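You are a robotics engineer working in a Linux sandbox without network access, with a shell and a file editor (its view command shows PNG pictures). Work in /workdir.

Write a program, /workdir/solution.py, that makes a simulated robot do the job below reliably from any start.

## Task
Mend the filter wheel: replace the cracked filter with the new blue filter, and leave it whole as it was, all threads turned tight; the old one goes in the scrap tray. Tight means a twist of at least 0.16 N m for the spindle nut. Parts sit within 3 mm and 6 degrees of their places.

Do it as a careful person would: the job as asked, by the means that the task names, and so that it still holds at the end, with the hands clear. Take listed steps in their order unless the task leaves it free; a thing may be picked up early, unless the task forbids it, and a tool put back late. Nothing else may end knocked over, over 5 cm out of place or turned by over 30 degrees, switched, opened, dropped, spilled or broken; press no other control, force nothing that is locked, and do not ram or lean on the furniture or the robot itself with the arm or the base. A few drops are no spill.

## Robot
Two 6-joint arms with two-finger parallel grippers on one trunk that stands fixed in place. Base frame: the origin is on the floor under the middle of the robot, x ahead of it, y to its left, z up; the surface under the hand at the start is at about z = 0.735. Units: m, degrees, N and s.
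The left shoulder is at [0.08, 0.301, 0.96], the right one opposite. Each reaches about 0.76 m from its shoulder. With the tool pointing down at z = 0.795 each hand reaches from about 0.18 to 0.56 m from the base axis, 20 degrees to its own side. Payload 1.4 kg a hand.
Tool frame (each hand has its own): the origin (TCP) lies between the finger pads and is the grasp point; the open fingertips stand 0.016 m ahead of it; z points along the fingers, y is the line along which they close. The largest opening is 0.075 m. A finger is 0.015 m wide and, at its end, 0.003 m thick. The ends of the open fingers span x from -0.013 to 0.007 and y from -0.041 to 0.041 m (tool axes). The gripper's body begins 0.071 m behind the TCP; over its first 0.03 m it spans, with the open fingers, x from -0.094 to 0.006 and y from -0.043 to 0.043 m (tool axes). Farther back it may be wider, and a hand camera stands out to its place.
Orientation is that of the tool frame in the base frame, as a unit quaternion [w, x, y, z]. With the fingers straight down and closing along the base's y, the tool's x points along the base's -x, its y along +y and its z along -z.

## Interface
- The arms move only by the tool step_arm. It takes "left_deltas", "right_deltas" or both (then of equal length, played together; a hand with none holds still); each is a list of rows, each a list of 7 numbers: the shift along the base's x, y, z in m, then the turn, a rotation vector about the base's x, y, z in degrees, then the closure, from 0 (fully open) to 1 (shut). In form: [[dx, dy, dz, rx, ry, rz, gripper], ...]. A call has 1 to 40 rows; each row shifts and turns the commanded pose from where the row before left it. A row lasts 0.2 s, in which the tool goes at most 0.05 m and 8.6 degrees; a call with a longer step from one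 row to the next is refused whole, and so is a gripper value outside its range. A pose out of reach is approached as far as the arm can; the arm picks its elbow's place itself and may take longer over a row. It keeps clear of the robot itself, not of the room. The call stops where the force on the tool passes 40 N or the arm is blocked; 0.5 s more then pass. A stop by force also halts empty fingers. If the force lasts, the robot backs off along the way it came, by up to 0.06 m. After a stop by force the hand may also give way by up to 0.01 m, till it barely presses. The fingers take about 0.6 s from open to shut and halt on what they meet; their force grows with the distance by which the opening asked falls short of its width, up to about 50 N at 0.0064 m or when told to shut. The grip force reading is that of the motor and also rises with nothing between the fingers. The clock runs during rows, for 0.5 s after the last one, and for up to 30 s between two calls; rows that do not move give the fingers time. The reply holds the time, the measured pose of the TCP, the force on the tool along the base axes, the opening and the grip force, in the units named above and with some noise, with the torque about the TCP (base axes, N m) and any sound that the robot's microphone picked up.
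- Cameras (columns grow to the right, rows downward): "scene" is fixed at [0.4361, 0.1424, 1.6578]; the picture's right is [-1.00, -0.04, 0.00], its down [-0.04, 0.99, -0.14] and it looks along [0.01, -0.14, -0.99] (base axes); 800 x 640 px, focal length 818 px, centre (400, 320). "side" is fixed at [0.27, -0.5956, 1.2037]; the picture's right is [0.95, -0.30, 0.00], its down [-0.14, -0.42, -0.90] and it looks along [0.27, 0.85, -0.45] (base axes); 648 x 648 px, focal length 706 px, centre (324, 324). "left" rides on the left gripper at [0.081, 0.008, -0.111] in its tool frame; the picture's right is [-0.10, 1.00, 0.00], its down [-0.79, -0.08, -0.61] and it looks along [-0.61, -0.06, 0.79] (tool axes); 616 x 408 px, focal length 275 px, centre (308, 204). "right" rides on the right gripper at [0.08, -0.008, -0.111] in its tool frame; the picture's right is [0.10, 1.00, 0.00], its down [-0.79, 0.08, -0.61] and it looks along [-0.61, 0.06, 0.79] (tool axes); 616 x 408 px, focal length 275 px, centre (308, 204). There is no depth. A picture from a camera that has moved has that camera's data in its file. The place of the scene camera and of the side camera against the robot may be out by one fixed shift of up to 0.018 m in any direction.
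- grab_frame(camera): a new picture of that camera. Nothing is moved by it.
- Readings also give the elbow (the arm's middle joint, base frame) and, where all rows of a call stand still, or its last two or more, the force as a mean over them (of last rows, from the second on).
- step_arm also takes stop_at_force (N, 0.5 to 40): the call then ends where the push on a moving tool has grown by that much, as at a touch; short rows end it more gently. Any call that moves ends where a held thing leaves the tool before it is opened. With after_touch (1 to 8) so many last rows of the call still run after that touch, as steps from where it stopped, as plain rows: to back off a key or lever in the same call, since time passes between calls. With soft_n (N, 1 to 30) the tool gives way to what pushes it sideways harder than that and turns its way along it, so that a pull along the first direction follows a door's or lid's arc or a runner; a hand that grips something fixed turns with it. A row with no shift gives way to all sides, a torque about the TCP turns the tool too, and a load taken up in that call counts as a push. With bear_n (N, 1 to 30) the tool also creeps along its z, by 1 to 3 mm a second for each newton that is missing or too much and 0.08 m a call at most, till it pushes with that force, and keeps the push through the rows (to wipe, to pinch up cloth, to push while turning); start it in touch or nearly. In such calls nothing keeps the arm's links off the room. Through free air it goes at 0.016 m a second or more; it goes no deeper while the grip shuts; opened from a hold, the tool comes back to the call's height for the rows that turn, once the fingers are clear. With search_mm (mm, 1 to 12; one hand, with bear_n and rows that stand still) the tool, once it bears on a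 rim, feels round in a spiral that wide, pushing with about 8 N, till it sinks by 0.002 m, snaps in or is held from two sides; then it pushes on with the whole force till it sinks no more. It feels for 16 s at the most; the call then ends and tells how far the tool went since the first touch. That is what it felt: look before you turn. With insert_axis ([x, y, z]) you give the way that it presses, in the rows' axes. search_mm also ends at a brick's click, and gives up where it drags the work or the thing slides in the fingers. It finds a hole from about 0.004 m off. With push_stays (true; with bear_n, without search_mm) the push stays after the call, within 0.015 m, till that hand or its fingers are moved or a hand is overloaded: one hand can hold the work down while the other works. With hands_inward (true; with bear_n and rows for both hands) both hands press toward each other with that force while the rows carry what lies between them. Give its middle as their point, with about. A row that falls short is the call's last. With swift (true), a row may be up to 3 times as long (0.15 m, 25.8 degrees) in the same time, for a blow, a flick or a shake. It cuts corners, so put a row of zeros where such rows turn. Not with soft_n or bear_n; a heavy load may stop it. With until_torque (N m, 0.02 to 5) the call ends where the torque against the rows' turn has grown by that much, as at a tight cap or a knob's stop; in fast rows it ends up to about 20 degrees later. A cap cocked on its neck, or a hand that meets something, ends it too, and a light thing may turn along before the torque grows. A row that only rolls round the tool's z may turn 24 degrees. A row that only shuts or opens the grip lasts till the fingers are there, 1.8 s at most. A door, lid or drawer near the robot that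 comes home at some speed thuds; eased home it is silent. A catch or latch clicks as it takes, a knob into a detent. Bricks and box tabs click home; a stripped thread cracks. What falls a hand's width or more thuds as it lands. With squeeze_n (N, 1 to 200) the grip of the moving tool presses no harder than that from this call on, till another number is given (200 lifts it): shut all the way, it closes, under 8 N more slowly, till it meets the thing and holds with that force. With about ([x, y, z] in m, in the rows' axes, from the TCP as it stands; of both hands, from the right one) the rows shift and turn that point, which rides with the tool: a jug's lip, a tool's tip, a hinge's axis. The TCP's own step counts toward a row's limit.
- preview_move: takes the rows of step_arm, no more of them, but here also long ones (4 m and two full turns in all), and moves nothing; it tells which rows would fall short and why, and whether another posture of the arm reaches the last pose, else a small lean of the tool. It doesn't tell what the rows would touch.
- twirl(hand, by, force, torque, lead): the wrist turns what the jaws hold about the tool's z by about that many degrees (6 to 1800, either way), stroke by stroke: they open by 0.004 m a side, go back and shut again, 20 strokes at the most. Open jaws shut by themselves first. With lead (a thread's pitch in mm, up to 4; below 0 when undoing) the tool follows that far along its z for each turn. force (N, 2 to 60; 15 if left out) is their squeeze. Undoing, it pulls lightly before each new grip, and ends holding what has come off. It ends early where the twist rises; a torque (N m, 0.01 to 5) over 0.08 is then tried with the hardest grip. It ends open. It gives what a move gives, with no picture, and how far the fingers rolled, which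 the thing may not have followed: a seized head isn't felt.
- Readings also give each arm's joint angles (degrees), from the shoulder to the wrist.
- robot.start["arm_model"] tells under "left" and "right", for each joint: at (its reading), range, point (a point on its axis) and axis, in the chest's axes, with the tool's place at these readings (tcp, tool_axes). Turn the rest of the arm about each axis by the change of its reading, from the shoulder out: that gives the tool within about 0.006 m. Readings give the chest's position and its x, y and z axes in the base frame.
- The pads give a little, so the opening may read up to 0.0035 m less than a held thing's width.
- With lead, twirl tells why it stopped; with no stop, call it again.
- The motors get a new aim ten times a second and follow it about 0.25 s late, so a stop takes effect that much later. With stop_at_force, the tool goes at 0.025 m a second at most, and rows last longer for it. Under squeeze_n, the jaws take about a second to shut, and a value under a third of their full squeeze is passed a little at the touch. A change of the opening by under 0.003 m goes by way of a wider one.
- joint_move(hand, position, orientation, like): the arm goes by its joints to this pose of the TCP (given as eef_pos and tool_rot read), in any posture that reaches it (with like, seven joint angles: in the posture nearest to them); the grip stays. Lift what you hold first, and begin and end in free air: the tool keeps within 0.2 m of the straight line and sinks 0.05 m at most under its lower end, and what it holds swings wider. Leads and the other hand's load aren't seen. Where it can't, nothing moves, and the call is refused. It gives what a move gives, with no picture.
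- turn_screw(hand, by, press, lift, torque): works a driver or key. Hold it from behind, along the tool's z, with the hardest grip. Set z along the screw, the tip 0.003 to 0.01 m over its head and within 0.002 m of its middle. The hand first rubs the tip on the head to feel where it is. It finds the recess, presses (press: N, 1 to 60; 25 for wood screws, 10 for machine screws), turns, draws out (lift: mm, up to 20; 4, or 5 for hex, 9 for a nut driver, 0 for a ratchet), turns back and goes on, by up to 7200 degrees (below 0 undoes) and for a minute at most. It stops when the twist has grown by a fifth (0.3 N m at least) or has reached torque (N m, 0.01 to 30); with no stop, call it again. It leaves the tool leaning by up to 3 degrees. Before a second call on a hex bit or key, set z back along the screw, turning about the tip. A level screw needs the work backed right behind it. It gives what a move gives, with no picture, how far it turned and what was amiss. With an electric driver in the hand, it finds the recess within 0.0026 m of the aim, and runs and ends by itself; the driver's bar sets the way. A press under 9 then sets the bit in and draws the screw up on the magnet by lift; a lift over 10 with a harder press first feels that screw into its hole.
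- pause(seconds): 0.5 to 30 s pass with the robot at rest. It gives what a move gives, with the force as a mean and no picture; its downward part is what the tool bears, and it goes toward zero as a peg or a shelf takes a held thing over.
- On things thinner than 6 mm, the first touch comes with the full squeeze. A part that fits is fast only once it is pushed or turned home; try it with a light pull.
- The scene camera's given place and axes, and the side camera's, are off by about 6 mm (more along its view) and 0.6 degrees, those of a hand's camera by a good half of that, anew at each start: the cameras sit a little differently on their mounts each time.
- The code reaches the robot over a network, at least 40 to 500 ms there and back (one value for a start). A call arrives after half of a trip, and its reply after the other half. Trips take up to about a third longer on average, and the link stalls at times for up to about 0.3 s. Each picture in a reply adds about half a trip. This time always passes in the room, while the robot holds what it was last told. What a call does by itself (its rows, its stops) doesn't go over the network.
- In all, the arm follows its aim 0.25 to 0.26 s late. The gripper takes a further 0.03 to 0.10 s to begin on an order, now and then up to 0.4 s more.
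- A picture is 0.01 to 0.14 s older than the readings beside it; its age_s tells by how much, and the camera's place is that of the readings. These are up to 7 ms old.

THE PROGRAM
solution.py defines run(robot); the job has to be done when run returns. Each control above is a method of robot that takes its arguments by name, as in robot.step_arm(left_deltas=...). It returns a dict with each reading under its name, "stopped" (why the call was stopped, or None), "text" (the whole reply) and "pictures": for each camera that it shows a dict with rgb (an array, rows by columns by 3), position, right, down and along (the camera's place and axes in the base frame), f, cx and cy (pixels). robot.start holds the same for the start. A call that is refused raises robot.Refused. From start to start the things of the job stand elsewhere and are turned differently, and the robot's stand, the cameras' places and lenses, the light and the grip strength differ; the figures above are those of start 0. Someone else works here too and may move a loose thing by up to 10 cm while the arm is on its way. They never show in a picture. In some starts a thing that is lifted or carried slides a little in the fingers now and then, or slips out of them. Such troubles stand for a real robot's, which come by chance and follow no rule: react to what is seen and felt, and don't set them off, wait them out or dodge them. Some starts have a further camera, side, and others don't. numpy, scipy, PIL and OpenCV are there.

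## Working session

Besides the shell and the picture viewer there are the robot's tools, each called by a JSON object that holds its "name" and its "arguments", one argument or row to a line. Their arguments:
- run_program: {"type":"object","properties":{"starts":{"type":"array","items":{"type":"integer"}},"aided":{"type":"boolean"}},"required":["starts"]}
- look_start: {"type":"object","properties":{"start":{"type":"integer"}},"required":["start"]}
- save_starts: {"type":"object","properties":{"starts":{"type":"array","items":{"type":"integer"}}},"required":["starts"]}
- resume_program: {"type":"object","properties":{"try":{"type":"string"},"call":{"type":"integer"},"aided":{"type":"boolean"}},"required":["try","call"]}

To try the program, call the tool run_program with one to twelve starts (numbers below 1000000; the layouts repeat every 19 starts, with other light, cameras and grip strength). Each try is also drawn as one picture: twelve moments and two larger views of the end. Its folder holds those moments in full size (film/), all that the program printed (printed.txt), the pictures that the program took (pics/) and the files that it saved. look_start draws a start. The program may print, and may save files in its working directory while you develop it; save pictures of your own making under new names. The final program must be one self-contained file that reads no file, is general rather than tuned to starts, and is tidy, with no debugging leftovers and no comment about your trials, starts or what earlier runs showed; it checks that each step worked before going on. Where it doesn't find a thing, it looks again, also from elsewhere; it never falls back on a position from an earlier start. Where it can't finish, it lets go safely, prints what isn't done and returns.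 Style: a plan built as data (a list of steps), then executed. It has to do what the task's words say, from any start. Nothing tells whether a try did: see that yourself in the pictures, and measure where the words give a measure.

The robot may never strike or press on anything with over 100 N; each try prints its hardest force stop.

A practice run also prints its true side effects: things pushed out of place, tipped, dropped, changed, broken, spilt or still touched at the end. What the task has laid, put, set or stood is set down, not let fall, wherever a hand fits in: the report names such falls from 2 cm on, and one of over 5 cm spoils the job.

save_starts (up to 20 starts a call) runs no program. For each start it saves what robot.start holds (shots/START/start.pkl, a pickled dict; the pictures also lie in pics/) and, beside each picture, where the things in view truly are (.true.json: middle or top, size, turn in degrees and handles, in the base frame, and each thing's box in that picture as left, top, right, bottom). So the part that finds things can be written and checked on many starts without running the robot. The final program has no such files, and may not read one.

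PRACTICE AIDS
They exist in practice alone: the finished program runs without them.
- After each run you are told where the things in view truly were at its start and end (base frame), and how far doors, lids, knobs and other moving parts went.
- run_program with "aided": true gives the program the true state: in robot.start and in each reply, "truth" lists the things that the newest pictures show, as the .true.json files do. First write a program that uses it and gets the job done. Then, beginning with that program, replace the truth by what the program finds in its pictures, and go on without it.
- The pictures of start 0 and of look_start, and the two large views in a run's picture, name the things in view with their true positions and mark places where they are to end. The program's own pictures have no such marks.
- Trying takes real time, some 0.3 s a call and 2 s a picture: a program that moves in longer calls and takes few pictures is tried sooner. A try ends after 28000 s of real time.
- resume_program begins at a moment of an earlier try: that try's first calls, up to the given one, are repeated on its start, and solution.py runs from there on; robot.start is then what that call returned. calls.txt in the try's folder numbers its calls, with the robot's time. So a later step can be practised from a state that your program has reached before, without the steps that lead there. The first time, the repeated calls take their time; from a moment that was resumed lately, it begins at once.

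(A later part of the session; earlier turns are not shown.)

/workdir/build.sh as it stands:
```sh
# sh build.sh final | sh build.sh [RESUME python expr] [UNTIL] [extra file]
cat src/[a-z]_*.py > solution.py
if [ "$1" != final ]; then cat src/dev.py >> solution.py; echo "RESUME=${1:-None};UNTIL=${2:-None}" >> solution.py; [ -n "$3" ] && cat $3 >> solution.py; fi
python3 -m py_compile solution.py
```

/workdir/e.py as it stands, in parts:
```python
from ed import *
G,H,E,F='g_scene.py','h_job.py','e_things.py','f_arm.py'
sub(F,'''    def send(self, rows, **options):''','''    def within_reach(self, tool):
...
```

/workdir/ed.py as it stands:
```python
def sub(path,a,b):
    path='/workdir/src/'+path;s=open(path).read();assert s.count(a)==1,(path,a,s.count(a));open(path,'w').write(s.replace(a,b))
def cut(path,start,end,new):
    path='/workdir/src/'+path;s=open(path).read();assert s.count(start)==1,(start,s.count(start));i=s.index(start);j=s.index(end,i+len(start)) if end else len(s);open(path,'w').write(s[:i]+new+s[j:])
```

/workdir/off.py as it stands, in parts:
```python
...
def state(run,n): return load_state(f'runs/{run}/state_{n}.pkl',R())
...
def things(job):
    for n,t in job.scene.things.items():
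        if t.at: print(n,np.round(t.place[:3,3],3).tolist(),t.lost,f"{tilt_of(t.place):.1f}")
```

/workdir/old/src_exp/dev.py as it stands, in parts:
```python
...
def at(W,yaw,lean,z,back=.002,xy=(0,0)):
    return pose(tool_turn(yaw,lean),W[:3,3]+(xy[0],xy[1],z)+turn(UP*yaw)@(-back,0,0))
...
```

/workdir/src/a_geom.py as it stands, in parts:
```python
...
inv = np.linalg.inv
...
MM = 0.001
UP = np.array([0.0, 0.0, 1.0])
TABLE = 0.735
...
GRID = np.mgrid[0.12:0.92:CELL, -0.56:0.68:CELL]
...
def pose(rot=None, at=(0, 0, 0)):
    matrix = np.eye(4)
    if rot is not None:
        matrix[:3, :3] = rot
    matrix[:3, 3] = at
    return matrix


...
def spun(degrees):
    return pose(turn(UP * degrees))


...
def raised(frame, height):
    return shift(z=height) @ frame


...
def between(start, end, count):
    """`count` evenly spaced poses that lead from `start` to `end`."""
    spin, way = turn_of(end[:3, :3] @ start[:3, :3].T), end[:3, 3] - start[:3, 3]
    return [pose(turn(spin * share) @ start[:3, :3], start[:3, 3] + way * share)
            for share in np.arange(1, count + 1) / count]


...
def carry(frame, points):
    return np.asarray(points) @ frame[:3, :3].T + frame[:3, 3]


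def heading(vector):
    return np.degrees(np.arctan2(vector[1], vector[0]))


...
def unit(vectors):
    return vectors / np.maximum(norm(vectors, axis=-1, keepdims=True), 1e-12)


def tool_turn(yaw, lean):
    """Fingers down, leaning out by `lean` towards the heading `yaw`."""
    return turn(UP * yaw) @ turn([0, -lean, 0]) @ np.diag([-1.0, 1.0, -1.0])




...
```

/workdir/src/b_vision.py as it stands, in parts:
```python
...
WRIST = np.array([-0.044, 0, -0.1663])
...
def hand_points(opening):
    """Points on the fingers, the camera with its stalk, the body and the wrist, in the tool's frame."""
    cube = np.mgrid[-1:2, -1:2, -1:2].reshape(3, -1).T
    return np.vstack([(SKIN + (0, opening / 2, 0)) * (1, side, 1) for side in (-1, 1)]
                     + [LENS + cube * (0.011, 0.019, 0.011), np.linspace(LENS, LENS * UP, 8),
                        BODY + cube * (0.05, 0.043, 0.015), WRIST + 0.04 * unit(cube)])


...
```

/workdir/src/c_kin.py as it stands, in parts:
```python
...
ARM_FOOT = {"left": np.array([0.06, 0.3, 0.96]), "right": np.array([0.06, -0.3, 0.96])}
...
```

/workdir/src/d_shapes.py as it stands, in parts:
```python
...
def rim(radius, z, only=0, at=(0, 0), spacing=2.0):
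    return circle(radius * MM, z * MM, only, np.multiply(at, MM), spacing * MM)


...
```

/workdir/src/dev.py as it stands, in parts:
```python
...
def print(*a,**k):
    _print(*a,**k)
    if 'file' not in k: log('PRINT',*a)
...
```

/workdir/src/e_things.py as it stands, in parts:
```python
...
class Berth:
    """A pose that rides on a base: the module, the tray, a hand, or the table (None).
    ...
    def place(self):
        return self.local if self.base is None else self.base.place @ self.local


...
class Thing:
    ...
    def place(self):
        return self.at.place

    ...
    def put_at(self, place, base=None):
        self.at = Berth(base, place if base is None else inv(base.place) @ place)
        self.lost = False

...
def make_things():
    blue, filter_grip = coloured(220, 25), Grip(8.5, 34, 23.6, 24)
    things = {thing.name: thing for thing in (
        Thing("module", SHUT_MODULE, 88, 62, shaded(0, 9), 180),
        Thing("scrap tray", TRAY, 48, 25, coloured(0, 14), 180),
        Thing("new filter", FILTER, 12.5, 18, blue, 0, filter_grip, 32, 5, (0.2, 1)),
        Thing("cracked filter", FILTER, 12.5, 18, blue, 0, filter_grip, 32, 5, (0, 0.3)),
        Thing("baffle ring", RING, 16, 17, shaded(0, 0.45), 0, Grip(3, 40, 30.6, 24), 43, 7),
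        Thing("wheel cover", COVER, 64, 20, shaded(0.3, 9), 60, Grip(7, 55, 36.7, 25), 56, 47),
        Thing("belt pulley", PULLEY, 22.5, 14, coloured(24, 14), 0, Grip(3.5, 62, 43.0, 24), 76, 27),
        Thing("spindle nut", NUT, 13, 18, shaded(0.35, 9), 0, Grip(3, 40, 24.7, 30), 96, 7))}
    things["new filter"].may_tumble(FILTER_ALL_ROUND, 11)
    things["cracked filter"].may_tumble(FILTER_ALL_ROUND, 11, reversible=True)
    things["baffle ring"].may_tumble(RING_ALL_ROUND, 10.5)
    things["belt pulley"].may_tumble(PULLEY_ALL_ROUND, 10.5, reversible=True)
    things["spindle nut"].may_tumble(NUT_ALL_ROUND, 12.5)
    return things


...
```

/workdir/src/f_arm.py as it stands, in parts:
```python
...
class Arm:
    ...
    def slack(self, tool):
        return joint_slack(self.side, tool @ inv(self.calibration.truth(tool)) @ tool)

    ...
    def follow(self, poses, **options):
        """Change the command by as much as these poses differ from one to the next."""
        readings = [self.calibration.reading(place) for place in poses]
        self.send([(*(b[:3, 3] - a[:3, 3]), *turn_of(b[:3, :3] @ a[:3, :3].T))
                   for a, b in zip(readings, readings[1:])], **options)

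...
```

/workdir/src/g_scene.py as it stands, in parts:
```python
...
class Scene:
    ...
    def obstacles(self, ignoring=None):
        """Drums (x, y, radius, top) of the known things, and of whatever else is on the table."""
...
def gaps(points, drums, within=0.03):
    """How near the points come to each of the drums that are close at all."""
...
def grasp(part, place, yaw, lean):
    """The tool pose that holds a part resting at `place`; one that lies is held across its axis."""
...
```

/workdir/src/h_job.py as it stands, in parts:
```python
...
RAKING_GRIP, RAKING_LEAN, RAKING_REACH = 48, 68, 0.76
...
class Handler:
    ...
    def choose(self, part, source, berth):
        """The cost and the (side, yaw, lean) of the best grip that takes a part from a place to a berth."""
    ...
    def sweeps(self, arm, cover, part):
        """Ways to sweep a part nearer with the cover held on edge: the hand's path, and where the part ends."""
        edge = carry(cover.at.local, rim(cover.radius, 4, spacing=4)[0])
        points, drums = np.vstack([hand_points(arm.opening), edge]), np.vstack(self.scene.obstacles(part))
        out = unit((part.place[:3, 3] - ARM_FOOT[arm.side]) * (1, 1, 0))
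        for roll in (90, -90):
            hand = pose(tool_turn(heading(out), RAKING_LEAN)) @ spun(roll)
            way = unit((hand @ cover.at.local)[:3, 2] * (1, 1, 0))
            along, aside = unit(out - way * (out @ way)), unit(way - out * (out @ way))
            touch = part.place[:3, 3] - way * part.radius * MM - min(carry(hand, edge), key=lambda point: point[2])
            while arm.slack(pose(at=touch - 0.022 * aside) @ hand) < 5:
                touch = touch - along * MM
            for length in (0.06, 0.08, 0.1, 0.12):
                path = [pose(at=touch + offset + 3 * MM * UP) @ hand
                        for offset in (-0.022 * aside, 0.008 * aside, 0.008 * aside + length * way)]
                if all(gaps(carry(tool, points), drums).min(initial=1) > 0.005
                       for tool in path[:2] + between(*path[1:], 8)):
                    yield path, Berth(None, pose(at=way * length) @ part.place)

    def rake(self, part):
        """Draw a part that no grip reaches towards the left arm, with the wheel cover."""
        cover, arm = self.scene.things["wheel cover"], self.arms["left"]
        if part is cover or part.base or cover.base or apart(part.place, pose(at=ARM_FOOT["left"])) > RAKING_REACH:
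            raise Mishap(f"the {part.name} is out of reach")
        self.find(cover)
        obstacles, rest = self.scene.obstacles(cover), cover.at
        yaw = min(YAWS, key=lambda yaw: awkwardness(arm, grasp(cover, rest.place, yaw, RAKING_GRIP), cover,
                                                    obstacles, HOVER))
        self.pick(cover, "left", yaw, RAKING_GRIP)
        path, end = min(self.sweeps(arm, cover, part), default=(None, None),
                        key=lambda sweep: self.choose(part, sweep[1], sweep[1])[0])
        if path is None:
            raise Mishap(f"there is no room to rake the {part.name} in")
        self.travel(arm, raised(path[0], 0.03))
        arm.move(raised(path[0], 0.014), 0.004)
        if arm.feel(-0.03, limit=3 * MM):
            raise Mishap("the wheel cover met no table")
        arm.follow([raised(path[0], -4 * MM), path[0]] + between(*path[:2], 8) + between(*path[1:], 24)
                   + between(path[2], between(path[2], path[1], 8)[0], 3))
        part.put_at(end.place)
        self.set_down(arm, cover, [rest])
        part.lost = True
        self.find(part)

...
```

```bash
cd /workdir && cat > t6.py <<'E'
from off import *
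j5=state('027_start100',1)
sc=j5.scene;arm=j5.arms['left'];cover=sc.things['wheel cover'];part=sc.things['new filter']
for n in ('spindle nut','belt pulley','baffle ring','cracked filter'): sc.things[n].lost=True
cover.put_at(pose(None,(.36,.36,TABLE)))
for grip,lean in ((48,68),(48,64),(40,68)):
  cover.at=Berth(arm,inv(grasp(cover,pose(),0,grip)));arm.opening=.0367
  edge = carry(cover.at.local, rim(cover.radius, 4, spacing=4)[0])
  known,unknown=sc.obstacles(part)
  out = unit((part.place[:3, 3] - ARM_FOOT[arm.side]) * (1, 1, 0))
  for roll in (90,-90):
    hand = pose(tool_turn(heading(out), lean)) @ spun(roll)
    way = unit((hand @ cover.at.local)[:3, 2] * (1, 1, 0))
    along, aside = unit(out - way * (out @ way)), unit(way - out * (out @ way))
    touch = part.place[:3, 3] - way * part.radius * MM - min(carry(hand, edge), key=lambda point: point[2])
    for k in range(60):
        if arm.slack(pose(at=touch - 0.022 * aside) @ hand) > 5: break
        touch=touch-along*MM
    print(grip,lean,roll,'short',k,way,touch)
    for off in [-.022*aside,.008*aside]+[.008*aside+l*way for l in (.03,.06,.08,.1,.12)]:
        t=pose(at=touch+off+3*MM*UP)@hand
        print('  ',t[:3,3],'%.1f'%arm.slack(t),[round(1e3*gaps(carry(t,P),D).min(initial=1)) for P in (hand_points(.0367),edge) for D in (known,unknown)], 'knuckle',carry(t,WRIST-UP*.074)-sc.module.place[:3,3])
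b=sc.bare.reshape(GRID.shape[1:]);print('\n'.join(f"{GRID[0][i,0]:.2f} "+''.join('.' if b[i,j] else '#' for j in range(90,40,-1)) for i in range(78,38,-1)));print(GRID[1][0,90],GRID[1][0,41])
E
python3 t6.py
```

```text
48 68 90 short 13 [-0.84 -0.54  0.  ] [0.77 0.1  0.8 ]
   [0.78 0.12 0.81] 5.3 [29, 29, 1000, 1] knuckle [-0.   -0.01  0.16]
   [0.77 0.09 0.81] 5.2 [36, 1000, 1000, 2] knuckle [-0.01 -0.04  0.16]
   [0.74 0.08 0.81] 11.8 [35, 1000, 1000, 21] knuckle [-0.04 -0.05  0.16]
   [0.72 0.06 0.81] 16.6 [26, 1000, 1000, 1000] knuckle [-0.06 -0.07  0.16]
   [0.7  0.05 0.81] 19.2 [21, 1000, 1000, 1000] knuckle [-0.08 -0.08  0.16]
   [0.69 0.04 0.81] 21.5 [25, 1000, 28, 1000] knuckle [-0.09 -0.09  0.16]
   [0.67 0.03 0.81] 23.5 [22, 1000, 16, 1000] knuckle [-0.11 -0.1   0.16]
48 68 -90 short 12 [-0.38  0.92  0.  ] [0.76 0.06 0.8 ]
   [0.75 0.04 0.81] 5.2 [29, 1000, 1000, 0] knuckle [-0.   -0.01  0.16]
   [0.76 0.07 0.81] 4.6 [36, 1000, 1000, 0] knuckle [0.01 0.02 0.16]
   [0.75 0.1  0.81] 11.1 [25, 1000, 1000, 1] knuckle [-0.    0.05  0.16]
   [0.74 0.12 0.81] 15.8 [19, 1000, 1000, 10] knuckle [-0.01  0.08  0.16]
   [0.73 0.14 0.81] 18.3 [13, 1000, 1000, 15] knuckle [-0.02  0.09  0.16]
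   [0.72 0.16 0.81] 20.5 [18, 1000, 1000, 21] knuckle [-0.03  0.11  0.16]
   [0.72 0.18 0.81] 22.4 [22, 1000, 1000, 29] knuckle [-0.04  0.13  0.16]
48 64 90 short 22 [-0.83 -0.55  0.  ] [0.77 0.11 0.8 ]
   [0.78 0.13 0.81] 5.4 [28, 1000, 1000, 4] knuckle [ 0.   -0.    0.18]
   [0.77 0.1  0.81] 5.4 [39, 1000, 1000, 4] knuckle [-0.01 -0.03  0.18]
   [0.74 0.09 0.81] 12.0 [37, 1000, 1000, 22] knuckle [-0.03 -0.05  0.18]
   [0.72 0.07 0.81] 16.7 [21, 1000, 1000, 1000] knuckle [-0.06 -0.06  0.18]
   [0.7  0.06 0.81] 19.3 [17, 1000, 1000, 1000] knuckle [-0.07 -0.08  0.18]
   [0.68 0.05 0.81] 21.6 [20, 1000, 23, 1000] knuckle [-0.09 -0.09  0.18]
   [0.67 0.04 0.81] 23.5 [19, 1000, 11, 1000] knuckle [-0.11 -0.1   0.18]
48 64 -90 short 21 [-0.37  0.93  0.  ] [0.75 0.05 0.8 ]
   [0.75 0.03 0.81] 5.4 [30, 1000, 1000, 5] knuckle [-0.   -0.02  0.18]
   [0.76 0.06 0.81] 4.9 [29, 1000, 1000, 2] knuckle [0.01 0.01 0.18]
   [0.74 0.09 0.81] 11.4 [34, 1000, 1000, 6] knuckle [-0.    0.04  0.18]
   [0.73 0.12 0.81] 16.0 [18, 1000, 1000, 14] knuckle [-0.01  0.07  0.18]
   [0.73 0.14 0.81] 18.5 [17, 1000, 1000, 21] knuckle [-0.02  0.09  0.18]
   [0.72 0.15 0.81] 20.6 [16, 1000, 1000, 28] knuckle [-0.03  0.11  0.18]
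   [0.71 0.17 0.81] 22.5 [18, 1000, 27, 1000] knuckle [-0.04  0.12  0.18]
40 68 90 short 23 [-0.91 -0.42  0.  ] [0.77 0.11 0.8 ]
   [0.78 0.13 0.81] 5.3 [27, 27, 1000, 1] knuckle [ 0.   -0.    0.16]
   [0.77 0.1  0.81] 5.4 [35, 1000, 1000, 7] knuckle [-0.01 -0.03  0.16]
   [0.74 0.09 0.81] 13.0 [29, 1000, 1000, 27] knuckle [-0.04 -0.04  0.16]
   [0.72 0.07 0.81] 18.5 [20, 1000, 1000, 1000] knuckle [-0.06 -0.06  0.16]
   [0.7  0.07 0.81] 21.5 [9, 1000, 1000, 1000] knuckle [-0.08 -0.07  0.16]
   [0.68 0.06 0.81] 24.1 [10, 1000, 29, 1000] knuckle [-0.1  -0.07  0.16]
   [0.66 0.05 0.81] 26.5 [9, 1000, 11, 1000] knuckle [-0.12 -0.08  0.16]
40 68 -90 short 22 [-0.51  0.86  0.  ] [0.76 0.05 0.8 ]
   [0.75 0.03 0.81] 5.4 [31, 1000, 1000, 4] knuckle [-0.   -0.01  0.16]
   [0.76 0.06 0.81] 4.9 [36, 1000, 1000, 4] knuckle [0.01 0.01 0.16]
   [0.75 0.09 0.81] 12.5 [17, 1000, 1000, 8] knuckle [-0.01  0.04  0.16]
   [0.73 0.11 0.81] 17.8 [15, 1000, 1000, 19] knuckle [-0.02  0.07  0.16]
   [0.72 0.13 0.81] 20.8 [8, 1000, 1000, 29] knuckle [-0.03  0.08  0.16]
   [0.71 0.15 0.81] 23.4 [7, 1000, 29, 1000] knuckle [-0.04  0.1   0.16]
   [0.7  0.16 0.81] 25.7 [8, 1000, 21, 1000] knuckle [-0.05  0.12  0.16]
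0.90 ####.......#######################################
0.89 ###........#######################################
0.88 ###.........######################################
0.87 ###.........######################################
0.86 ###........#######################################
0.85 ##..........######################################
0.84 ##.........#######################################
0.83 #..........#######################################
0.82 #...........##############.#.##.#.................
0.81 #.................................................
0.80 ###........................##.....................
0.79 #........................####.....................
0.78 .........................####.....................
0.77 .........................####.....................
0.76 .........................####.....................
0.75 .........................###......................
0.74 ..................................................
0.73 ..................................................
0.72 ..................................................
0.71 ..................................................
0.70 ..................................................
0.69 ..................................................
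0.68 ..................................................
0.67 ..................................................
0.66 ..................................................
0.65 ....................#######.......................
0.64 ...........#####.###########.....................#
0.63 ..........##################..................####
0.62 ..........##################................######
0.61 .........###################...............#######
0.60 ..........##################...............#######
0.59 ..........###################..............#######
0.58 ..........###################...............######
0.57 ..........###################...............######
0.56 ..........###################...............######
0.55 #.........###################...............######
0.54 ####......###################................#####
0.53 ######....###################................#####
0.52 #######...###################................#####
0.51 ########..###################.................####
0.33999999999999997 -0.15000000000000002
```

```bash
cd /workdir && python3 - <<'E'
from ed import *
cut('h_job.py','''        points, drums = np.vstack([hand_points(arm.opening), edge])''','''    def rake(self''','''        points, obstacles = np.vstack([hand_points(arm.opening), edge]), self.scene.obstacles(part)
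        out = unit((part.place[:3, 3] - ARM_FOOT[arm.side]) * (1, 1, 0))
        for roll in (90, -90):
            hand = pose(tool_turn(heading(out), RAKING_LEAN)) @ spun(roll)
            way = unit((hand @ cover.at.local)[:3, 2] * (1, 1, 0))
            along, aside = unit(out - way * (out @ way)), unit(way - out * (out @ way))
            blade = min(carry(hand, edge), key=lambda point: point[2])
            beside = part.place[:3, 3] - blade - way * part.radius * MM - 0.022 * aside + 4 * MM * UP
            starts = [pose(at=beside - along * short * MM) @ hand for short in range(25)]
            for start, length in product([tool for tool in starts if arm.slack(tool) > 5][:1], (0.07, 0.09, 0.11)):
                path = between(start, pose(at=0.03 * aside) @ start, 8)
                path = [start] + path + between(path[-1], pose(at=length * way) @ path[-1], 24)
                if all(gaps(carry(tool, points), drums).min(initial=1) > least
                       for tool in path[::4] for drums, least in zip(obstacles, (0.008, -0.002))):
                    yield path, Berth(None, pose(at=length * way) @ part.place)

''')
sub('h_job.py','''        arm.follow([raised(path[0], -4 * MM), path[0]] + between(*path[:2], 8) + between(*path[1:], 24)
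                   + between(path[2], between(path[2], path[1], 8)[0], 3))
''','''        arm.follow([raised(path[0], -4 * MM)] + path + path[-2:-7:-1])
''')
E
sh build.sh None 6 x_lay.py; python3 - <<'E'
from off import *
j5=state('027_start100',1)
sc=j5.scene;arm=j5.arms['left'];cover=sc.things['wheel cover'];p=sc.things['new filter']
for n in ('spindle nut','belt pulley','baffle ring','cracked filter'): sc.things[n].lost=True
cover.at=Berth(arm,inv(grasp(cover,pose(),0,48)));arm.opening=.0367
for path,end in j5.sweeps(arm,cover,p):
    print(len(path),path[0][:3,3],end.place[:2,3],j5.choose(p,end,end))
E
```

```text
33 [0.78 0.12 0.81] [0.71 0.04] (inf, None)
33 [0.78 0.12 0.81] [0.7  0.03] (np.float64(840.9195840420409), ('left', np.int64(-20), 51))
33 [0.78 0.12 0.81] [0.68 0.02] (np.float64(11.375658390227017), ('left', np.int64(-10), 51))
33 [0.75 0.04 0.81] [0.75 0.14] (inf, None)
33 [0.75 0.04 0.81] [0.74 0.16] (np.float64(1533.6069367650125), ('left', np.int64(-10), 51))
33 [0.75 0.04 0.81] [0.73 0.18] (np.float64(588.4960812563485), ('left', np.int64(-30), 51))
```

```bash
cd /workdir && python3 - <<'E'
from ed import *
sub('h_job.py','(0.07, 0.09, 0.11)','(0.07, 0.095, 0.12)')
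E
sh build.sh None 6 x_lay.py
```

```text
(no output)
```

{"name": "run_program", "arguments": {
  "starts": [5,24,43,62,0,3,7,15,18],
  "aided": true
}}

```text
start 5: the program ran to its end; ended at 1371 s after 1095 calls; force stops 0; side effects: none; picture: runs/033_start5/film.png
truly, at the start (base frame, m): filter module middle [0.541, 0.162, 0.786], turned -86.0 degrees; blue filter middle [0.76, 0.084, 0.744], turned 83.0 degrees; baffle ring middle [0.496, 0.159, 0.786], turned -86.0 degrees; teal filter middle [0.521, 0.121, 0.776], turned -86.0 degrees; baffle ring middle [0.521, 0.121, 0.786], turned -86.0 degrees; green filter middle [0.566, 0.124, 0.776], turned -86.0 degrees; baffle ring middle [0.566, 0.124, 0.786], turned -86.0 degrees; yellow filter middle [0.586, 0.165, 0.776], turned -86.0 degrees; baffle ring middle [0.586, 0.165, 0.786], turned -86.0 degrees; red filter middle [0.561, 0.202, 0.776], turned -86.0 degrees; baffle ring middle [0.561, 0.202, 0.786], turned -86.0 degrees; purple filter middle [0.516, 0.199, 0.776], turned -86.0 degrees; baffle ring middle [0.516, 0.199, 0.786], turned -86.0 degrees; wheel cover middle [0.541, 0.162, 0.801], turned -86.0 degrees; belt pulley middle [0.541, 0.162, 0.818], turned -86.0 degrees; spindle nut middle [0.541, 0.162, 0.834], turned -86.0 degrees
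truly, at the end (base frame, m): filter module middle [0.541, 0.162, 0.786], turned -86.0 degrees; blue filter middle [0.496, 0.159, 0.776], turned 103.0 degrees; baffle ring middle [0.496, 0.159, 0.786], turned -86.0 degrees; teal filter middle [0.521, 0.121, 0.776], turned -86.0 degrees; baffle ring middle [0.521, 0.122, 0.786], turned -86.0 degrees; green filter middle [0.566, 0.124, 0.776], turned -86.0 degrees; baffle ring middle [0.566, 0.125, 0.786], turned -86.0 degrees; yellow filter middle [0.586, 0.165, 0.776], turned -86.0 degrees; baffle ring middle [0.586, 0.165, 0.786], turned -86.0 degrees; red filter middle [0.561, 0.202, 0.776], turned -86.0 degrees; baffle ring middle [0.561, 0.202, 0.786], turned -86.0 degrees; purple filter middle [0.516, 0.199, 0.776], turned -86.0 degrees; baffle ring middle [0.516, 0.199, 0.786], turned -86.0 degrees; wheel cover middle [0.542, 0.161, 0.801], turned -86.0 degrees; belt pulley middle [0.542, 0.162, 0.818], turned -81.0 degrees; spindle nut middle [0.541, 0.162, 0.834], turned -1.0 degrees
unscrew spindle nut: the spindle nut is not where it was
fit new filter: the wheel cover slipped out of the fingers
fit new filter: the fingers do not get round the new filter
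Done t=1371 calls=1095 pics=259

start 24: the program ran to its end; ended at 83 s after 61 calls; force stops 0; side effects: none; picture: runs/033_start24/film.png
truly, at the start (base frame, m): filter module middle [0.541, 0.162, 0.786], turned -86.0 degrees; blue filter middle [0.76, 0.084, 0.744], turned 83.0 degrees; baffle ring middle [0.496, 0.159, 0.786], turned -86.0 degrees; teal filter middle [0.521, 0.121, 0.776], turned -86.0 degrees; baffle ring middle [0.521, 0.121, 0.786], turned -86.0 degrees; green filter middle [0.566, 0.124, 0.776], turned -86.0 degrees; baffle ring middle [0.566, 0.124, 0.786], turned -86.0 degrees; yellow filter middle [0.586, 0.165, 0.776], turned -86.0 degrees; baffle ring middle [0.586, 0.165, 0.786], turned -86.0 degrees; red filter middle [0.561, 0.202, 0.776], turned -86.0 degrees; baffle ring middle [0.561, 0.202, 0.786], turned -86.0 degrees; purple filter middle [0.516, 0.199, 0.776], turned -86.0 degrees; baffle ring middle [0.516, 0.199, 0.786], turned -86.0 degrees; wheel cover middle [0.541, 0.162, 0.801], turned -86.0 degrees; belt pulley middle [0.541, 0.162, 0.818], turned -86.0 degrees; spindle nut middle [0.541, 0.162, 0.834], turned -86.0 degrees
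truly, at the end (base frame, m): filter module middle [0.541, 0.162, 0.786], turned -86.0 degrees; blue filter middle [0.76, 0.084, 0.744], turned 83.0 degrees; baffle ring middle [0.496, 0.159, 0.786], turned -86.0 degrees; teal filter middle [0.521, 0.121, 0.776], turned -86.0 degrees; baffle ring middle [0.521, 0.121, 0.786], turned -86.0 degrees; green filter middle [0.566, 0.124, 0.776], turned -86.0 degrees; baffle ring middle [0.566, 0.124, 0.786], turned -86.0 degrees; yellow filter middle [0.586, 0.165, 0.776], turned -86.0 degrees; baffle ring middle [0.586, 0.165, 0.786], turned -86.0 degrees; red filter middle [0.561, 0.202, 0.776], turned -86.0 degrees; baffle ring middle [0.561, 0.202, 0.786], turned -86.0 degrees; purple filter middle [0.516, 0.199, 0.776], turned -86.0 degrees; baffle ring middle [0.516, 0.199, 0.786], turned -86.0 degrees; wheel cover middle [0.541, 0.162, 0.801], turned -86.0 degrees; belt pulley middle [0.541, 0.162, 0.818], turned -86.0 degrees; spindle nut middle [0.541, 0.162, 0.834], turned -86.0 degrees
unscrew spindle nut: the spindle nut is not where it was
unscrew spindle nut: the spindle nut is not where it was
unscrew spindle nut: the spindle nut is not where it was
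unscrew spindle nut: the spindle nut is not where it was
unscrew spindle nut: the spindle nut is not where it was
Not done from unscrew spindle nut

start 43: the program ran to its end; ended at 1269 s after 1057 calls; force stops 0; side effects: none; picture: runs/033_start43/film.png
truly, at the start (base frame, m): filter module middle [0.541, 0.162, 0.786], turned -86.0 degrees; blue filter middle [0.76, 0.084, 0.744], turned 83.0 degrees; baffle ring middle [0.496, 0.159, 0.786], turned -86.0 degrees; teal filter middle [0.521, 0.121, 0.776], turned -86.0 degrees; baffle ring middle [0.521, 0.121, 0.786], turned -86.0 degrees; green filter middle [0.566, 0.124, 0.776], turned -86.0 degrees; baffle ring middle [0.566, 0.124, 0.786], turned -86.0 degrees; yellow filter middle [0.586, 0.165, 0.776], turned -86.0 degrees; baffle ring middle [0.586, 0.165, 0.786], turned -86.0 degrees; red filter middle [0.561, 0.202, 0.776], turned -86.0 degrees; baffle ring middle [0.561, 0.202, 0.786], turned -86.0 degrees; purple filter middle [0.516, 0.199, 0.776], turned -86.0 degrees; baffle ring middle [0.516, 0.199, 0.786], turned -86.0 degrees; wheel cover middle [0.541, 0.162, 0.801], turned -86.0 degrees; belt pulley middle [0.541, 0.162, 0.818], turned -86.0 degrees; spindle nut middle [0.541, 0.162, 0.834], turned -86.0 degrees
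truly, at the end (base frame, m): filter module middle [0.541, 0.162, 0.786], turned -86.0 degrees; blue filter middle [0.496, 0.158, 0.776], turned 171.0 degrees; baffle ring middle [0.496, 0.158, 0.786], turned -146.0 degrees; teal filter middle [0.521, 0.121, 0.776], turned -86.0 degrees; baffle ring middle [0.521, 0.121, 0.786], turned -86.0 degrees; green filter middle [0.566, 0.124, 0.776], turned -86.0 degrees; baffle ring middle [0.566, 0.124, 0.786], turned -86.0 degrees; yellow filter middle [0.586, 0.165, 0.776], turned -86.0 degrees; baffle ring middle [0.586, 0.165, 0.786], turned -86.0 degrees; red filter middle [0.561, 0.202, 0.776], turned -86.0 degrees; baffle ring middle [0.561, 0.202, 0.786], turned -86.0 degrees; purple filter middle [0.516, 0.199, 0.776], turned -86.0 degrees; baffle ring middle [0.516, 0.198, 0.786], turned -86.0 degrees; wheel cover middle [0.542, 0.162, 0.801], turned -86.0 degrees; belt pulley middle [0.542, 0.162, 0.818], turned -73.0 degrees; spindle nut middle [0.541, 0.162, 0.834], turned -56.0 degrees
unscrew spindle nut: the spindle nut is not where it was
scrap cracked filter: the fingers do not get round the cracked filter
Done t=1269 calls=1057 pics=249

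start 62: the program ran to its end; ended at 899 s after 591 calls; force stops 0; side effects: none; picture: runs/033_start62/film.png
truly, at the start (base frame, m): filter module middle [0.541, 0.162, 0.786], turned -86.0 degrees; blue filter middle [0.76, 0.084, 0.744], turned 83.0 degrees; baffle ring middle [0.496, 0.159, 0.786], turned -86.0 degrees; teal filter middle [0.521, 0.121, 0.776], turned -86.0 degrees; baffle ring middle [0.521, 0.121, 0.786], turned -86.0 degrees; green filter middle [0.566, 0.124, 0.776], turned -86.0 degrees; baffle ring middle [0.566, 0.124, 0.786], turned -86.0 degrees; yellow filter middle [0.586, 0.165, 0.776], turned -86.0 degrees; baffle ring middle [0.586, 0.165, 0.786], turned -86.0 degrees; red filter middle [0.561, 0.202, 0.776], turned -86.0 degrees; baffle ring middle [0.561, 0.202, 0.786], turned -86.0 degrees; purple filter middle [0.516, 0.199, 0.776], turned -86.0 degrees; baffle ring middle [0.516, 0.199, 0.786], turned -86.0 degrees; wheel cover middle [0.541, 0.162, 0.801], turned -86.0 degrees; belt pulley middle [0.541, 0.162, 0.818], turned -86.0 degrees; spindle nut middle [0.541, 0.162, 0.834], turned -86.0 degrees
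truly, at the end (base frame, m): filter module middle [0.541, 0.162, 0.786], turned -86.0 degrees; blue filter middle [0.662, 0.014, 0.744], turned 83.0 degrees; baffle ring middle [0.363, 0.117, 0.743], turned -136.0 degrees; teal filter middle [0.521, 0.121, 0.776], turned -86.0 degrees; baffle ring middle [0.521, 0.122, 0.786], turned -86.0 degrees; green filter middle [0.566, 0.124, 0.776], turned -86.0 degrees; baffle ring middle [0.566, 0.125, 0.786], turned -86.0 degrees; yellow filter middle [0.586, 0.165, 0.776], turned -86.0 degrees; baffle ring middle [0.586, 0.165, 0.786], turned -86.0 degrees; red filter middle [0.561, 0.202, 0.776], turned -86.0 degrees; baffle ring middle [0.561, 0.202, 0.786], turned -86.0 degrees; purple filter middle [0.516, 0.199, 0.776], turned -86.0 degrees; baffle ring middle [0.516, 0.199, 0.786], turned -86.0 degrees; wheel cover middle [0.375, 0.003, 0.745], turned -86.0 degrees; belt pulley middle [0.488, 0.405, 0.742], turned -86.0 degrees; spindle nut middle [0.466, 0.326, 0.744], turned -15.0 degrees
scrap cracked filter: the fingers do not get round the cracked filter
fit new filter: the fingers do not get round the new filter
fit new filter: the new filter has moved
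fit new filter: the fingers do not get round the new filter
fit new filter: the new filter has moved
fit new filter: the fingers do not get round the new filter
Not done from fit new filter
Done t=898 calls=591 pics=131

start 0: the program crashed; ended at 585 s after 473 calls; force stops 0; side effects: fw nut is still touched; picture: runs/033_start0/film.png
truly, at the start (base frame, m): filter module middle [0.49, 0.202, 0.786], turned -94.0 degrees; blue filter middle [0.583, 0.045, 0.744], turned -150.0 degrees; baffle ring middle [0.445, 0.205, 0.786], turned -94.0 degrees; teal filter middle [0.465, 0.165, 0.776], turned -94.0 degrees; baffle ring middle [0.465, 0.165, 0.786], turned -94.0 degrees; green filter middle [0.51, 0.162, 0.776], turned -94.0 degrees; baffle ring middle [0.51, 0.162, 0.786], turned -94.0 degrees; yellow filter middle [0.535, 0.199, 0.776], turned -94.0 degrees; baffle ring middle [0.535, 0.199, 0.786], turned -94.0 degrees; red filter middle [0.515, 0.239, 0.776], turned -94.0 degrees; baffle ring middle [0.515, 0.239, 0.786], turned -94.0 degrees; purple filter middle [0.47, 0.242, 0.776], turned -94.0 degrees; baffle ring middle [0.47, 0.242, 0.786], turned -94.0 degrees; wheel cover middle [0.49, 0.202, 0.801], turned -94.0 degrees; belt pulley middle [0.49, 0.202, 0.818], turned -94.0 degrees; spindle nut middle [0.49, 0.202, 0.834], turned -94.0 degrees
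truly, at the end (base frame, m): filter module middle [0.49, 0.202, 0.786], turned -94.0 degrees; blue filter middle [0.583, 0.045, 0.744], turned -150.0 degrees; baffle ring middle [0.381, 0.333, 0.743], turned -94.0 degrees; teal filter middle [0.465, 0.164, 0.776], turned -94.0 degrees; baffle ring middle [0.465, 0.165, 0.786], turned -94.0 degrees; green filter middle [0.51, 0.162, 0.776], turned -94.0 degrees; baffle ring middle [0.509, 0.162, 0.786], turned -94.0 degrees; yellow filter middle [0.535, 0.199, 0.776], turned -94.0 degrees; baffle ring middle [0.535, 0.199, 0.786], turned -94.0 degrees; red filter middle [0.515, 0.239, 0.776], turned -94.0 degrees; baffle ring middle [0.514, 0.239, 0.786], turned -94.0 degrees; purple filter middle [0.47, 0.242, 0.776], turned -94.0 degrees; baffle ring middle [0.47, 0.242, 0.786], turned -94.0 degrees; wheel cover middle [0.502, 0.463, 0.745], turned -94.0 degrees; belt pulley middle [0.321, 0.295, 0.742], turned -94.0 degrees; spindle nut middle [0.315, 0.152, 0.749], turned 166.0 degrees
laid spindle nut 1 seen 1 [ 1.84 -0.98 -3.32] 0 ([0.313, 0.17, 0.748], 90)
lay failed spindle nut something is in the way under the spindle nut
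Traceback (most recent call last):
  File "solution.py", line 2007, in extra
    lay(job,part)
    ~~~^^^^^^^^^^
  File "solution.py", line 1988, in lay
    job.set_down(arm,part,[berth]);part.fallen=True
    ~~~~~~~~~~~~^^^^^^^^^^^^^^^^^^
  File "solution.py", line 1470, in set_down
    raise Mishap(f"something is in the way under the {part.name}")
<run_path>.Mishap: something is in the way under the spindle nut

During handling of the above exception, another exception occurred:

Traceback (most recent call last):
  File "solution.py", line 1952, in run
    if 'extra' in globals(): extra(job)
                             ~~~~~^^^^^
  File "solution.py", line 2009, in extra
    except Mishap as m: print('lay failed',name,m);job.recover()
                                                   ~~~~~~~~~~~^^
  File "solution.py", line 1794, in recover
    self.bring(arm.load, list(islice(self.spots(arm.load, HANDOVER), 4)))
    ~~~~~~~~~~^^^^^^^^^^^^^^^^^^^^^^^^^^^^^^^^^^^^^^^^^^^^^^^^^^^^^^^^^^^
  File "solution.py", line 1529, in bring
    return self.transfer(part, berths, None)
           ~~~~~~~~~~~~~^^^^^^^^^^^^^^^^^^^^
  File "solution.py", line 1510, in transfer
    (self.insert if berths[0].base is self.scene.module else self.set_down)(arm, part, berths)
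    ~~~~~~~~~~~~~~~~~~~~~~~~~~~~~~~~~~~~~~~~~~~~~~~~~~~~~~~~~~~~~~~~~~~~~~~^^^^^^^^^^^^^^^^^^^
  File "solution.py", line 1470, in set_down
    raise Mishap(f"something is in the way under the {part.name}")
<run_path>.Mishap: something is in the way under the spindle nut

start 3: the program crashed; ended at 597 s after 454 calls; force stops 0; side effects: fw nut is still touched; fw module is still touched; picture: runs/033_start3/film.png
truly, at the start (base frame, m): filter module middle [0.531, 0.198, 0.786], turned -142.0 degrees; blue filter middle [0.496, -0.033, 0.744], turned -43.0 degrees; baffle ring middle [0.503, 0.233, 0.786], turned -142.0 degrees; teal filter middle [0.486, 0.191, 0.776], turned -142.0 degrees; baffle ring middle [0.486, 0.191, 0.786], turned -142.0 degrees; green filter middle [0.514, 0.156, 0.776], turned -142.0 degrees; baffle ring middle [0.514, 0.156, 0.786], turned -142.0 degrees; yellow filter middle [0.559, 0.162, 0.776], turned -142.0 degrees; baffle ring middle [0.559, 0.162, 0.786], turned -142.0 degrees; red filter middle [0.575, 0.204, 0.776], turned -142.0 degrees; baffle ring middle [0.575, 0.204, 0.786], turned -142.0 degrees; purple filter middle [0.548, 0.239, 0.776], turned -142.0 degrees; baffle ring middle [0.548, 0.239, 0.786], turned -142.0 degrees; wheel cover middle [0.531, 0.198, 0.801], turned -142.0 degrees; belt pulley middle [0.531, 0.198, 0.818], turned -142.0 degrees; spindle nut middle [0.531, 0.198, 0.834], turned -142.0 degrees
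truly, at the end (base frame, m): filter module middle [0.531, 0.198, 0.786], turned -142.0 degrees; blue filter middle [0.496, -0.033, 0.744], turned -43.0 degrees; baffle ring middle [0.296, 0.3, 0.743], turned -143.0 degrees; teal filter middle [0.486, 0.191, 0.776], turned -142.0 degrees; baffle ring middle [0.487, 0.191, 0.786], turned -142.0 degrees; green filter middle [0.514, 0.156, 0.776], turned -142.0 degrees; baffle ring middle [0.514, 0.156, 0.786], turned -142.0 degrees; yellow filter middle [0.559, 0.162, 0.776], turned -142.0 degrees; baffle ring middle [0.559, 0.162, 0.786], turned -141.0 degrees; red filter middle [0.575, 0.204, 0.776], turned -142.0 degrees; baffle ring middle [0.575, 0.204, 0.786], turned -142.0 degrees; purple filter middle [0.548, 0.239, 0.776], turned -141.0 degrees; baffle ring middle [0.549, 0.239, 0.786], turned -141.0 degrees; wheel cover middle [0.461, 0.431, 0.745], turned -142.0 degrees; belt pulley middle [0.299, 0.414, 0.742], turned -141.0 degrees; spindle nut middle [0.357, 0.239, 0.769], turned 116.0 degrees
laid spindle nut 1 seen 1 [-1.89 -2.93 -1.48] 0 ([0.354, 0.353, 0.748], 90)
lay failed spindle nut something is in the way under the spindle nut
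Traceback (most recent call last):
  File "solution.py", line 2007, in extra
    lay(job,part)
    ~~~^^^^^^^^^^
  File "solution.py", line 1988, in lay
    job.set_down(arm,part,[berth]);part.fallen=True
    ~~~~~~~~~~~~^^^^^^^^^^^^^^^^^^
  File "solution.py", line 1470, in set_down
    raise Mishap(f"something is in the way under the {part.name}")
<run_path>.Mishap: something is in the way under the spindle nut

During handling of the above exception, another exception occurred:

Traceback (most recent call last):
  File "solution.py", line 1952, in run
    if 'extra' in globals(): extra(job)
                             ~~~~~^^^^^
  File "solution.py", line 2009, in extra
    except Mishap as m: print('lay failed',name,m);job.recover()
                                                   ~~~~~~~~~~~^^
  File "solution.py", line 1794, in recover
    self.bring(arm.load, list(islice(self.spots(arm.load, HANDOVER), 4)))
    ~~~~~~~~~~^^^^^^^^^^^^^^^^^^^^^^^^^^^^^^^^^^^^^^^^^^^^^^^^^^^^^^^^^^^
  File "solution.py", line 1529, in bring
    return self.transfer(part, berths, None)
           ~~~~~~~~~~~~~^^^^^^^^^^^^^^^^^^^^
  File "solution.py", line 1510, in transfer
    (self.insert if berths[0].base is self.scene.module else self.set_down)(arm, part, berths)
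    ~~~~~~~~~~~~~~~~~~~~~~~~~~~~~~~~~~~~~~~~~~~~~~~~~~~~~~~~~~~~~~~~~~~~~~~^^^^^^^^^^^^^^^^^^^
  File "solution.py", line 1470, in set_down
    raise Mishap(f"something is in the way under the {part.name}")
<run_path>.Mishap: something is in the way under the spindle nut

start 7: the program crashed; ended at 617 s after 453 calls; force stops 0; side effects: fw nut is still touched; picture: runs/033_start7/film.png
truly, at the start (base frame, m): filter module middle [0.528, 0.209, 0.786], turned -24.0 degrees; blue filter middle [0.381, 0.11, 0.744], turned 146.0 degrees; baffle ring middle [0.51, 0.167, 0.786], turned -24.0 degrees; teal filter middle [0.555, 0.172, 0.776], turned -24.0 degrees; baffle ring middle [0.555, 0.172, 0.786], turned -24.0 degrees; green filter middle [0.573, 0.213, 0.776], turned -24.0 degrees; baffle ring middle [0.573, 0.213, 0.786], turned -24.0 degrees; yellow filter middle [0.547, 0.25, 0.776], turned -24.0 degrees; baffle ring middle [0.547, 0.25, 0.786], turned -24.0 degrees; red filter middle [0.502, 0.245, 0.776], turned -24.0 degrees; baffle ring middle [0.502, 0.245, 0.786], turned -24.0 degrees; purple filter middle [0.484, 0.204, 0.776], turned -24.0 degrees; baffle ring middle [0.484, 0.204, 0.786], turned -24.0 degrees; wheel cover middle [0.528, 0.209, 0.801], turned -24.0 degrees; belt pulley middle [0.528, 0.209, 0.818], turned -24.0 degrees; spindle nut middle [0.528, 0.209, 0.834], turned -24.0 degrees
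truly, at the end (base frame, m): filter module middle [0.528, 0.208, 0.786], turned -24.0 degrees; blue filter middle [0.381, 0.11, 0.744], turned 146.0 degrees; baffle ring middle [0.31, 0.43, 0.743], turned -24.0 degrees; teal filter middle [0.555, 0.172, 0.776], turned -24.0 degrees; baffle ring middle [0.555, 0.173, 0.786], turned -24.0 degrees; green filter middle [0.573, 0.213, 0.776], turned -24.0 degrees; baffle ring middle [0.573, 0.213, 0.786], turned -24.0 degrees; yellow filter middle [0.547, 0.25, 0.776], turned -24.0 degrees; baffle ring middle [0.547, 0.25, 0.786], turned -24.0 degrees; red filter middle [0.502, 0.245, 0.776], turned -24.0 degrees; baffle ring middle [0.502, 0.245, 0.786], turned -24.0 degrees; purple filter middle [0.484, 0.204, 0.776], turned -24.0 degrees; baffle ring middle [0.484, 0.204, 0.786], turned -24.0 degrees; wheel cover middle [0.45, 0.442, 0.745], turned -24.0 degrees; belt pulley middle [0.406, 0.025, 0.742], turned -24.0 degrees; spindle nut middle [0.297, -0.035, 0.75], turned 114.0 degrees
set aside belt pulley: something is in the way under the belt pulley
retry the fingers do not get round the spindle nut
laid spindle nut 1 seen 1 [-0.06 -2.94 -2.39] 1 ([0.336, 0.371, 0.748], 90)
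lay failed spindle nut something is in the way under the spindle nut
Traceback (most recent call last):
  File "solution.py", line 2007, in extra
    lay(job,part)
    ~~~^^^^^^^^^^
  File "solution.py", line 1988, in lay
    job.set_down(arm,part,[berth]);part.fallen=True
    ~~~~~~~~~~~~^^^^^^^^^^^^^^^^^^
  File "solution.py", line 1470, in set_down
    raise Mishap(f"something is in the way under the {part.name}")
<run_path>.Mishap: something is in the way under the spindle nut

During handling of the above exception, another exception occurred:

Traceback (most recent call last):
  File "solution.py", line 1952, in run
    if 'extra' in globals(): extra(job)
                             ~~~~~^^^^^
  File "solution.py", line 2009, in extra
    except Mishap as m: print('lay failed',name,m);job.recover()
                                                   ~~~~~~~~~~~^^
  File "solution.py", line 1794, in recover
    self.bring(arm.load, list(islice(self.spots(arm.load, HANDOVER), 4)))
    ~~~~~~~~~~^^^^^^^^^^^^^^^^^^^^^^^^^^^^^^^^^^^^^^^^^^^^^^^^^^^^^^^^^^^
  File "solution.py", line 1529, in bring
    return self.transfer(part, berths, None)
           ~~~~~~~~~~~~~^^^^^^^^^^^^^^^^^^^^
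  File "solution.py", line 1510, in transfer
    (self.insert if berths[0].base is self.scene.module else self.set_down)(arm, part, berths)
    ~~~~~~~~~~~~~~~~~~~~~~~~~~~~~~~~~~~~~~~~~~~~~~~~~~~~~~~~~~~~~~~~~~~~~~~^^^^^^^^^^^^^^^^^^^
  File "solution.py", line 1470, in set_down
    raise Mishap(f"something is in the way under the {part.name}")
<run_path>.Mishap: something is in the way under the spindle nut

start 15: the program crashed; ended at 657 s after 444 calls; force stops 0; side effects: fw nut is still touched; picture: runs/033_start15/film.png
truly, at the start (base frame, m): filter module middle [0.435, 0.244, 0.786], turned -96.0 degrees; blue filter middle [0.543, -0.017, 0.744], turned -7.0 degrees; baffle ring middle [0.391, 0.249, 0.786], turned -96.0 degrees; teal filter middle [0.409, 0.208, 0.776], turned -96.0 degrees; baffle ring middle [0.409, 0.208, 0.786], turned -96.0 degrees; green filter middle [0.454, 0.203, 0.776], turned -96.0 degrees; baffle ring middle [0.454, 0.203, 0.786], turned -96.0 degrees; yellow filter middle [0.48, 0.24, 0.776], turned -96.0 degrees; baffle ring middle [0.48, 0.24, 0.786], turned -96.0 degrees; red filter middle [0.462, 0.281, 0.776], turned -96.0 degrees; baffle ring middle [0.462, 0.281, 0.786], turned -96.0 degrees; purple filter middle [0.417, 0.285, 0.776], turned -96.0 degrees; baffle ring middle [0.417, 0.285, 0.786], turned -96.0 degrees; wheel cover middle [0.435, 0.244, 0.801], turned -96.0 degrees; belt pulley middle [0.435, 0.244, 0.818], turned -96.0 degrees; spindle nut middle [0.435, 0.244, 0.834], turned -96.0 degrees
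truly, at the end (base frame, m): filter module middle [0.435, 0.244, 0.786], turned -96.0 degrees; blue filter middle [0.543, -0.017, 0.744], turned -7.0 degrees; baffle ring middle [0.358, 0.486, 0.743], turned -96.0 degrees; teal filter middle [0.409, 0.208, 0.776], turned -96.0 degrees; baffle ring middle [0.409, 0.208, 0.786], turned -96.0 degrees; green filter middle [0.454, 0.204, 0.776], turned -96.0 degrees; baffle ring middle [0.454, 0.204, 0.786], turned -96.0 degrees; yellow filter middle [0.48, 0.24, 0.776], turned -96.0 degrees; baffle ring middle [0.479, 0.24, 0.786], turned -95.0 degrees; red filter middle [0.461, 0.281, 0.776], turned -96.0 degrees; baffle ring middle [0.461, 0.281, 0.786], turned -95.0 degrees; purple filter middle [0.417, 0.285, 0.776], turned -96.0 degrees; baffle ring middle [0.417, 0.285, 0.786], turned -96.0 degrees; wheel cover middle [0.457, 0.575, 0.745], turned -95.0 degrees; belt pulley middle [0.438, 0.444, 0.742], turned -93.0 degrees; spindle nut middle [0.317, 0.106, 0.751], turned 167.0 degrees
laid spindle nut 1 seen 1 [ 0.11  2.43 -2.01] 3 ([0.344, 0.411, 0.748], 90)
lay failed spindle nut something is in the way under the spindle nut
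Traceback (most recent call last):
  File "solution.py", line 2007, in extra
    lay(job,part)
    ~~~^^^^^^^^^^
  File "solution.py", line 1988, in lay
    job.set_down(arm,part,[berth]);part.fallen=True
    ~~~~~~~~~~~~^^^^^^^^^^^^^^^^^^
  File "solution.py", line 1470, in set_down
    raise Mishap(f"something is in the way under the {part.name}")
<run_path>.Mishap: something is in the way under the spindle nut

During handling of the above exception, another exception occurred:

Traceback (most recent call last):
  File "solution.py", line 1952, in run
    if 'extra' in globals(): extra(job)
                             ~~~~~^^^^^
  File "solution.py", line 2009, in extra
    except Mishap as m: print('lay failed',name,m);job.recover()
                                                   ~~~~~~~~~~~^^
  File "solution.py", line 1794, in recover
    self.bring(arm.load, list(islice(self.spots(arm.load, HANDOVER), 4)))
    ~~~~~~~~~~^^^^^^^^^^^^^^^^^^^^^^^^^^^^^^^^^^^^^^^^^^^^^^^^^^^^^^^^^^^
  File "solution.py", line 1529, in bring
    return self.transfer(part, berths, None)
           ~~~~~~~~~~~~~^^^^^^^^^^^^^^^^^^^^
  File "solution.py", line 1510, in transfer
    (self.insert if berths[0].base is self.scene.module else self.set_down)(arm, part, berths)
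    ~~~~~~~~~~~~~~~~~~~~~~~~~~~~~~~~~~~~~~~~~~~~~~~~~~~~~~~~~~~~~~~~~~~~~~~^^^^^^^^^^^^^^^^^^^
  File "solution.py", line 1470, in set_down
    raise Mishap(f"something is in the way under the {part.name}")
<run_path>.Mishap: something is in the way under the spindle nut

start 18: the program crashed; ended at 689 s after 492 calls; force stops 0; side effects: none; picture: runs/033_start18/film.png
truly, at the start (base frame, m): filter module middle [0.457, 0.169, 0.786], turned -85.0 degrees; blue filter middle [0.535, -0.04, 0.744], turned 107.0 degrees; baffle ring middle [0.412, 0.165, 0.786], turned -85.0 degrees; teal filter middle [0.438, 0.128, 0.776], turned -85.0 degrees; baffle ring middle [0.438, 0.128, 0.786], turned -85.0 degrees; green filter middle [0.483, 0.132, 0.776], turned -85.0 degrees; baffle ring middle [0.483, 0.132, 0.786], turned -85.0 degrees; yellow filter middle [0.502, 0.173, 0.776], turned -85.0 degrees; baffle ring middle [0.502, 0.173, 0.786], turned -85.0 degrees; red filter middle [0.476, 0.21, 0.776], turned -85.0 degrees; baffle ring middle [0.476, 0.21, 0.786], turned -85.0 degrees; purple filter middle [0.431, 0.206, 0.776], turned -85.0 degrees; baffle ring middle [0.431, 0.206, 0.786], turned -85.0 degrees; wheel cover middle [0.457, 0.169, 0.801], turned -85.0 degrees; belt pulley middle [0.457, 0.169, 0.818], turned -85.0 degrees; spindle nut middle [0.457, 0.169, 0.834], turned -85.0 degrees
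truly, at the end (base frame, m): filter module middle [0.457, 0.169, 0.786], turned -85.0 degrees; blue filter middle [0.535, -0.04, 0.744], turned 107.0 degrees; baffle ring middle [0.297, 0.408, 0.743], turned -86.0 degrees; teal filter middle [0.438, 0.128, 0.776], turned -85.0 degrees; baffle ring middle [0.438, 0.128, 0.786], turned -85.0 degrees; green filter middle [0.483, 0.132, 0.776], turned -85.0 degrees; baffle ring middle [0.482, 0.132, 0.786], turned -85.0 degrees; yellow filter middle [0.502, 0.173, 0.776], turned -85.0 degrees; baffle ring middle [0.502, 0.173, 0.786], turned -85.0 degrees; red filter middle [0.476, 0.21, 0.776], turned -85.0 degrees; baffle ring middle [0.476, 0.209, 0.786], turned -85.0 degrees; purple filter middle [0.431, 0.206, 0.776], turned -85.0 degrees; baffle ring middle [0.431, 0.205, 0.786], turned -85.0 degrees; wheel cover middle [0.477, 0.407, 0.745], turned -85.0 degrees; belt pulley middle [0.297, 0.3, 0.742], turned -85.0 degrees; spindle nut middle [0.296, 0.147, 0.744], turned -15.0 degrees
retry the spindle nut has moved
retry the spindle nut has moved
laid spindle nut 1 seen 1 [-7.06 -4.03 -3.39] 1 ([0.29, 0.179, 0.748], 90)
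lay failed spindle nut something is in the way under the spindle nut
Traceback (most recent call last):
  File "solution.py", line 2007, in extra
    lay(job,part)
    ~~~^^^^^^^^^^
  File "solution.py", line 1988, in lay
    job.set_down(arm,part,[berth]);part.fallen=True
    ~~~~~~~~~~~~^^^^^^^^^^^^^^^^^^
  File "solution.py", line 1470, in set_down
    raise Mishap(f"something is in the way under the {part.name}")
<run_path>.Mishap: something is in the way under the spindle nut

During handling of the above exception, another exception occurred:

Traceback (most recent call last):
  File "solution.py", line 1952, in run
    if 'extra' in globals(): extra(job)
                             ~~~~~^^^^^
  File "solution.py", line 2009, in extra
    except Mishap as m: print('lay failed',name,m);job.recover()
                                                   ~~~~~~~~~~~^^
  File "solution.py", line 1794, in recover
    self.bring(arm.load, list(islice(self.spots(arm.load, HANDOVER), 4)))
    ~~~~~~~~~~^^^^^^^^^^^^^^^^^^^^^^^^^^^^^^^^^^^^^^^^^^^^^^^^^^^^^^^^^^^
  File "solution.py", line 1529, in bring
    return self.transfer(part, berths, None)
           ~~~~~~~~~~~~~^^^^^^^^^^^^^^^^^^^^
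  File "solution.py", line 1511, in transfer
    self.check(arm, part)
    ~~~~~~~~~~^^^^^^^^^^^
  File "solution.py", line 1322, in check
    raise Mishap(f"the {thing.name} is not where it was")
<run_path>.Mishap: the spindle nut is not where it was
```

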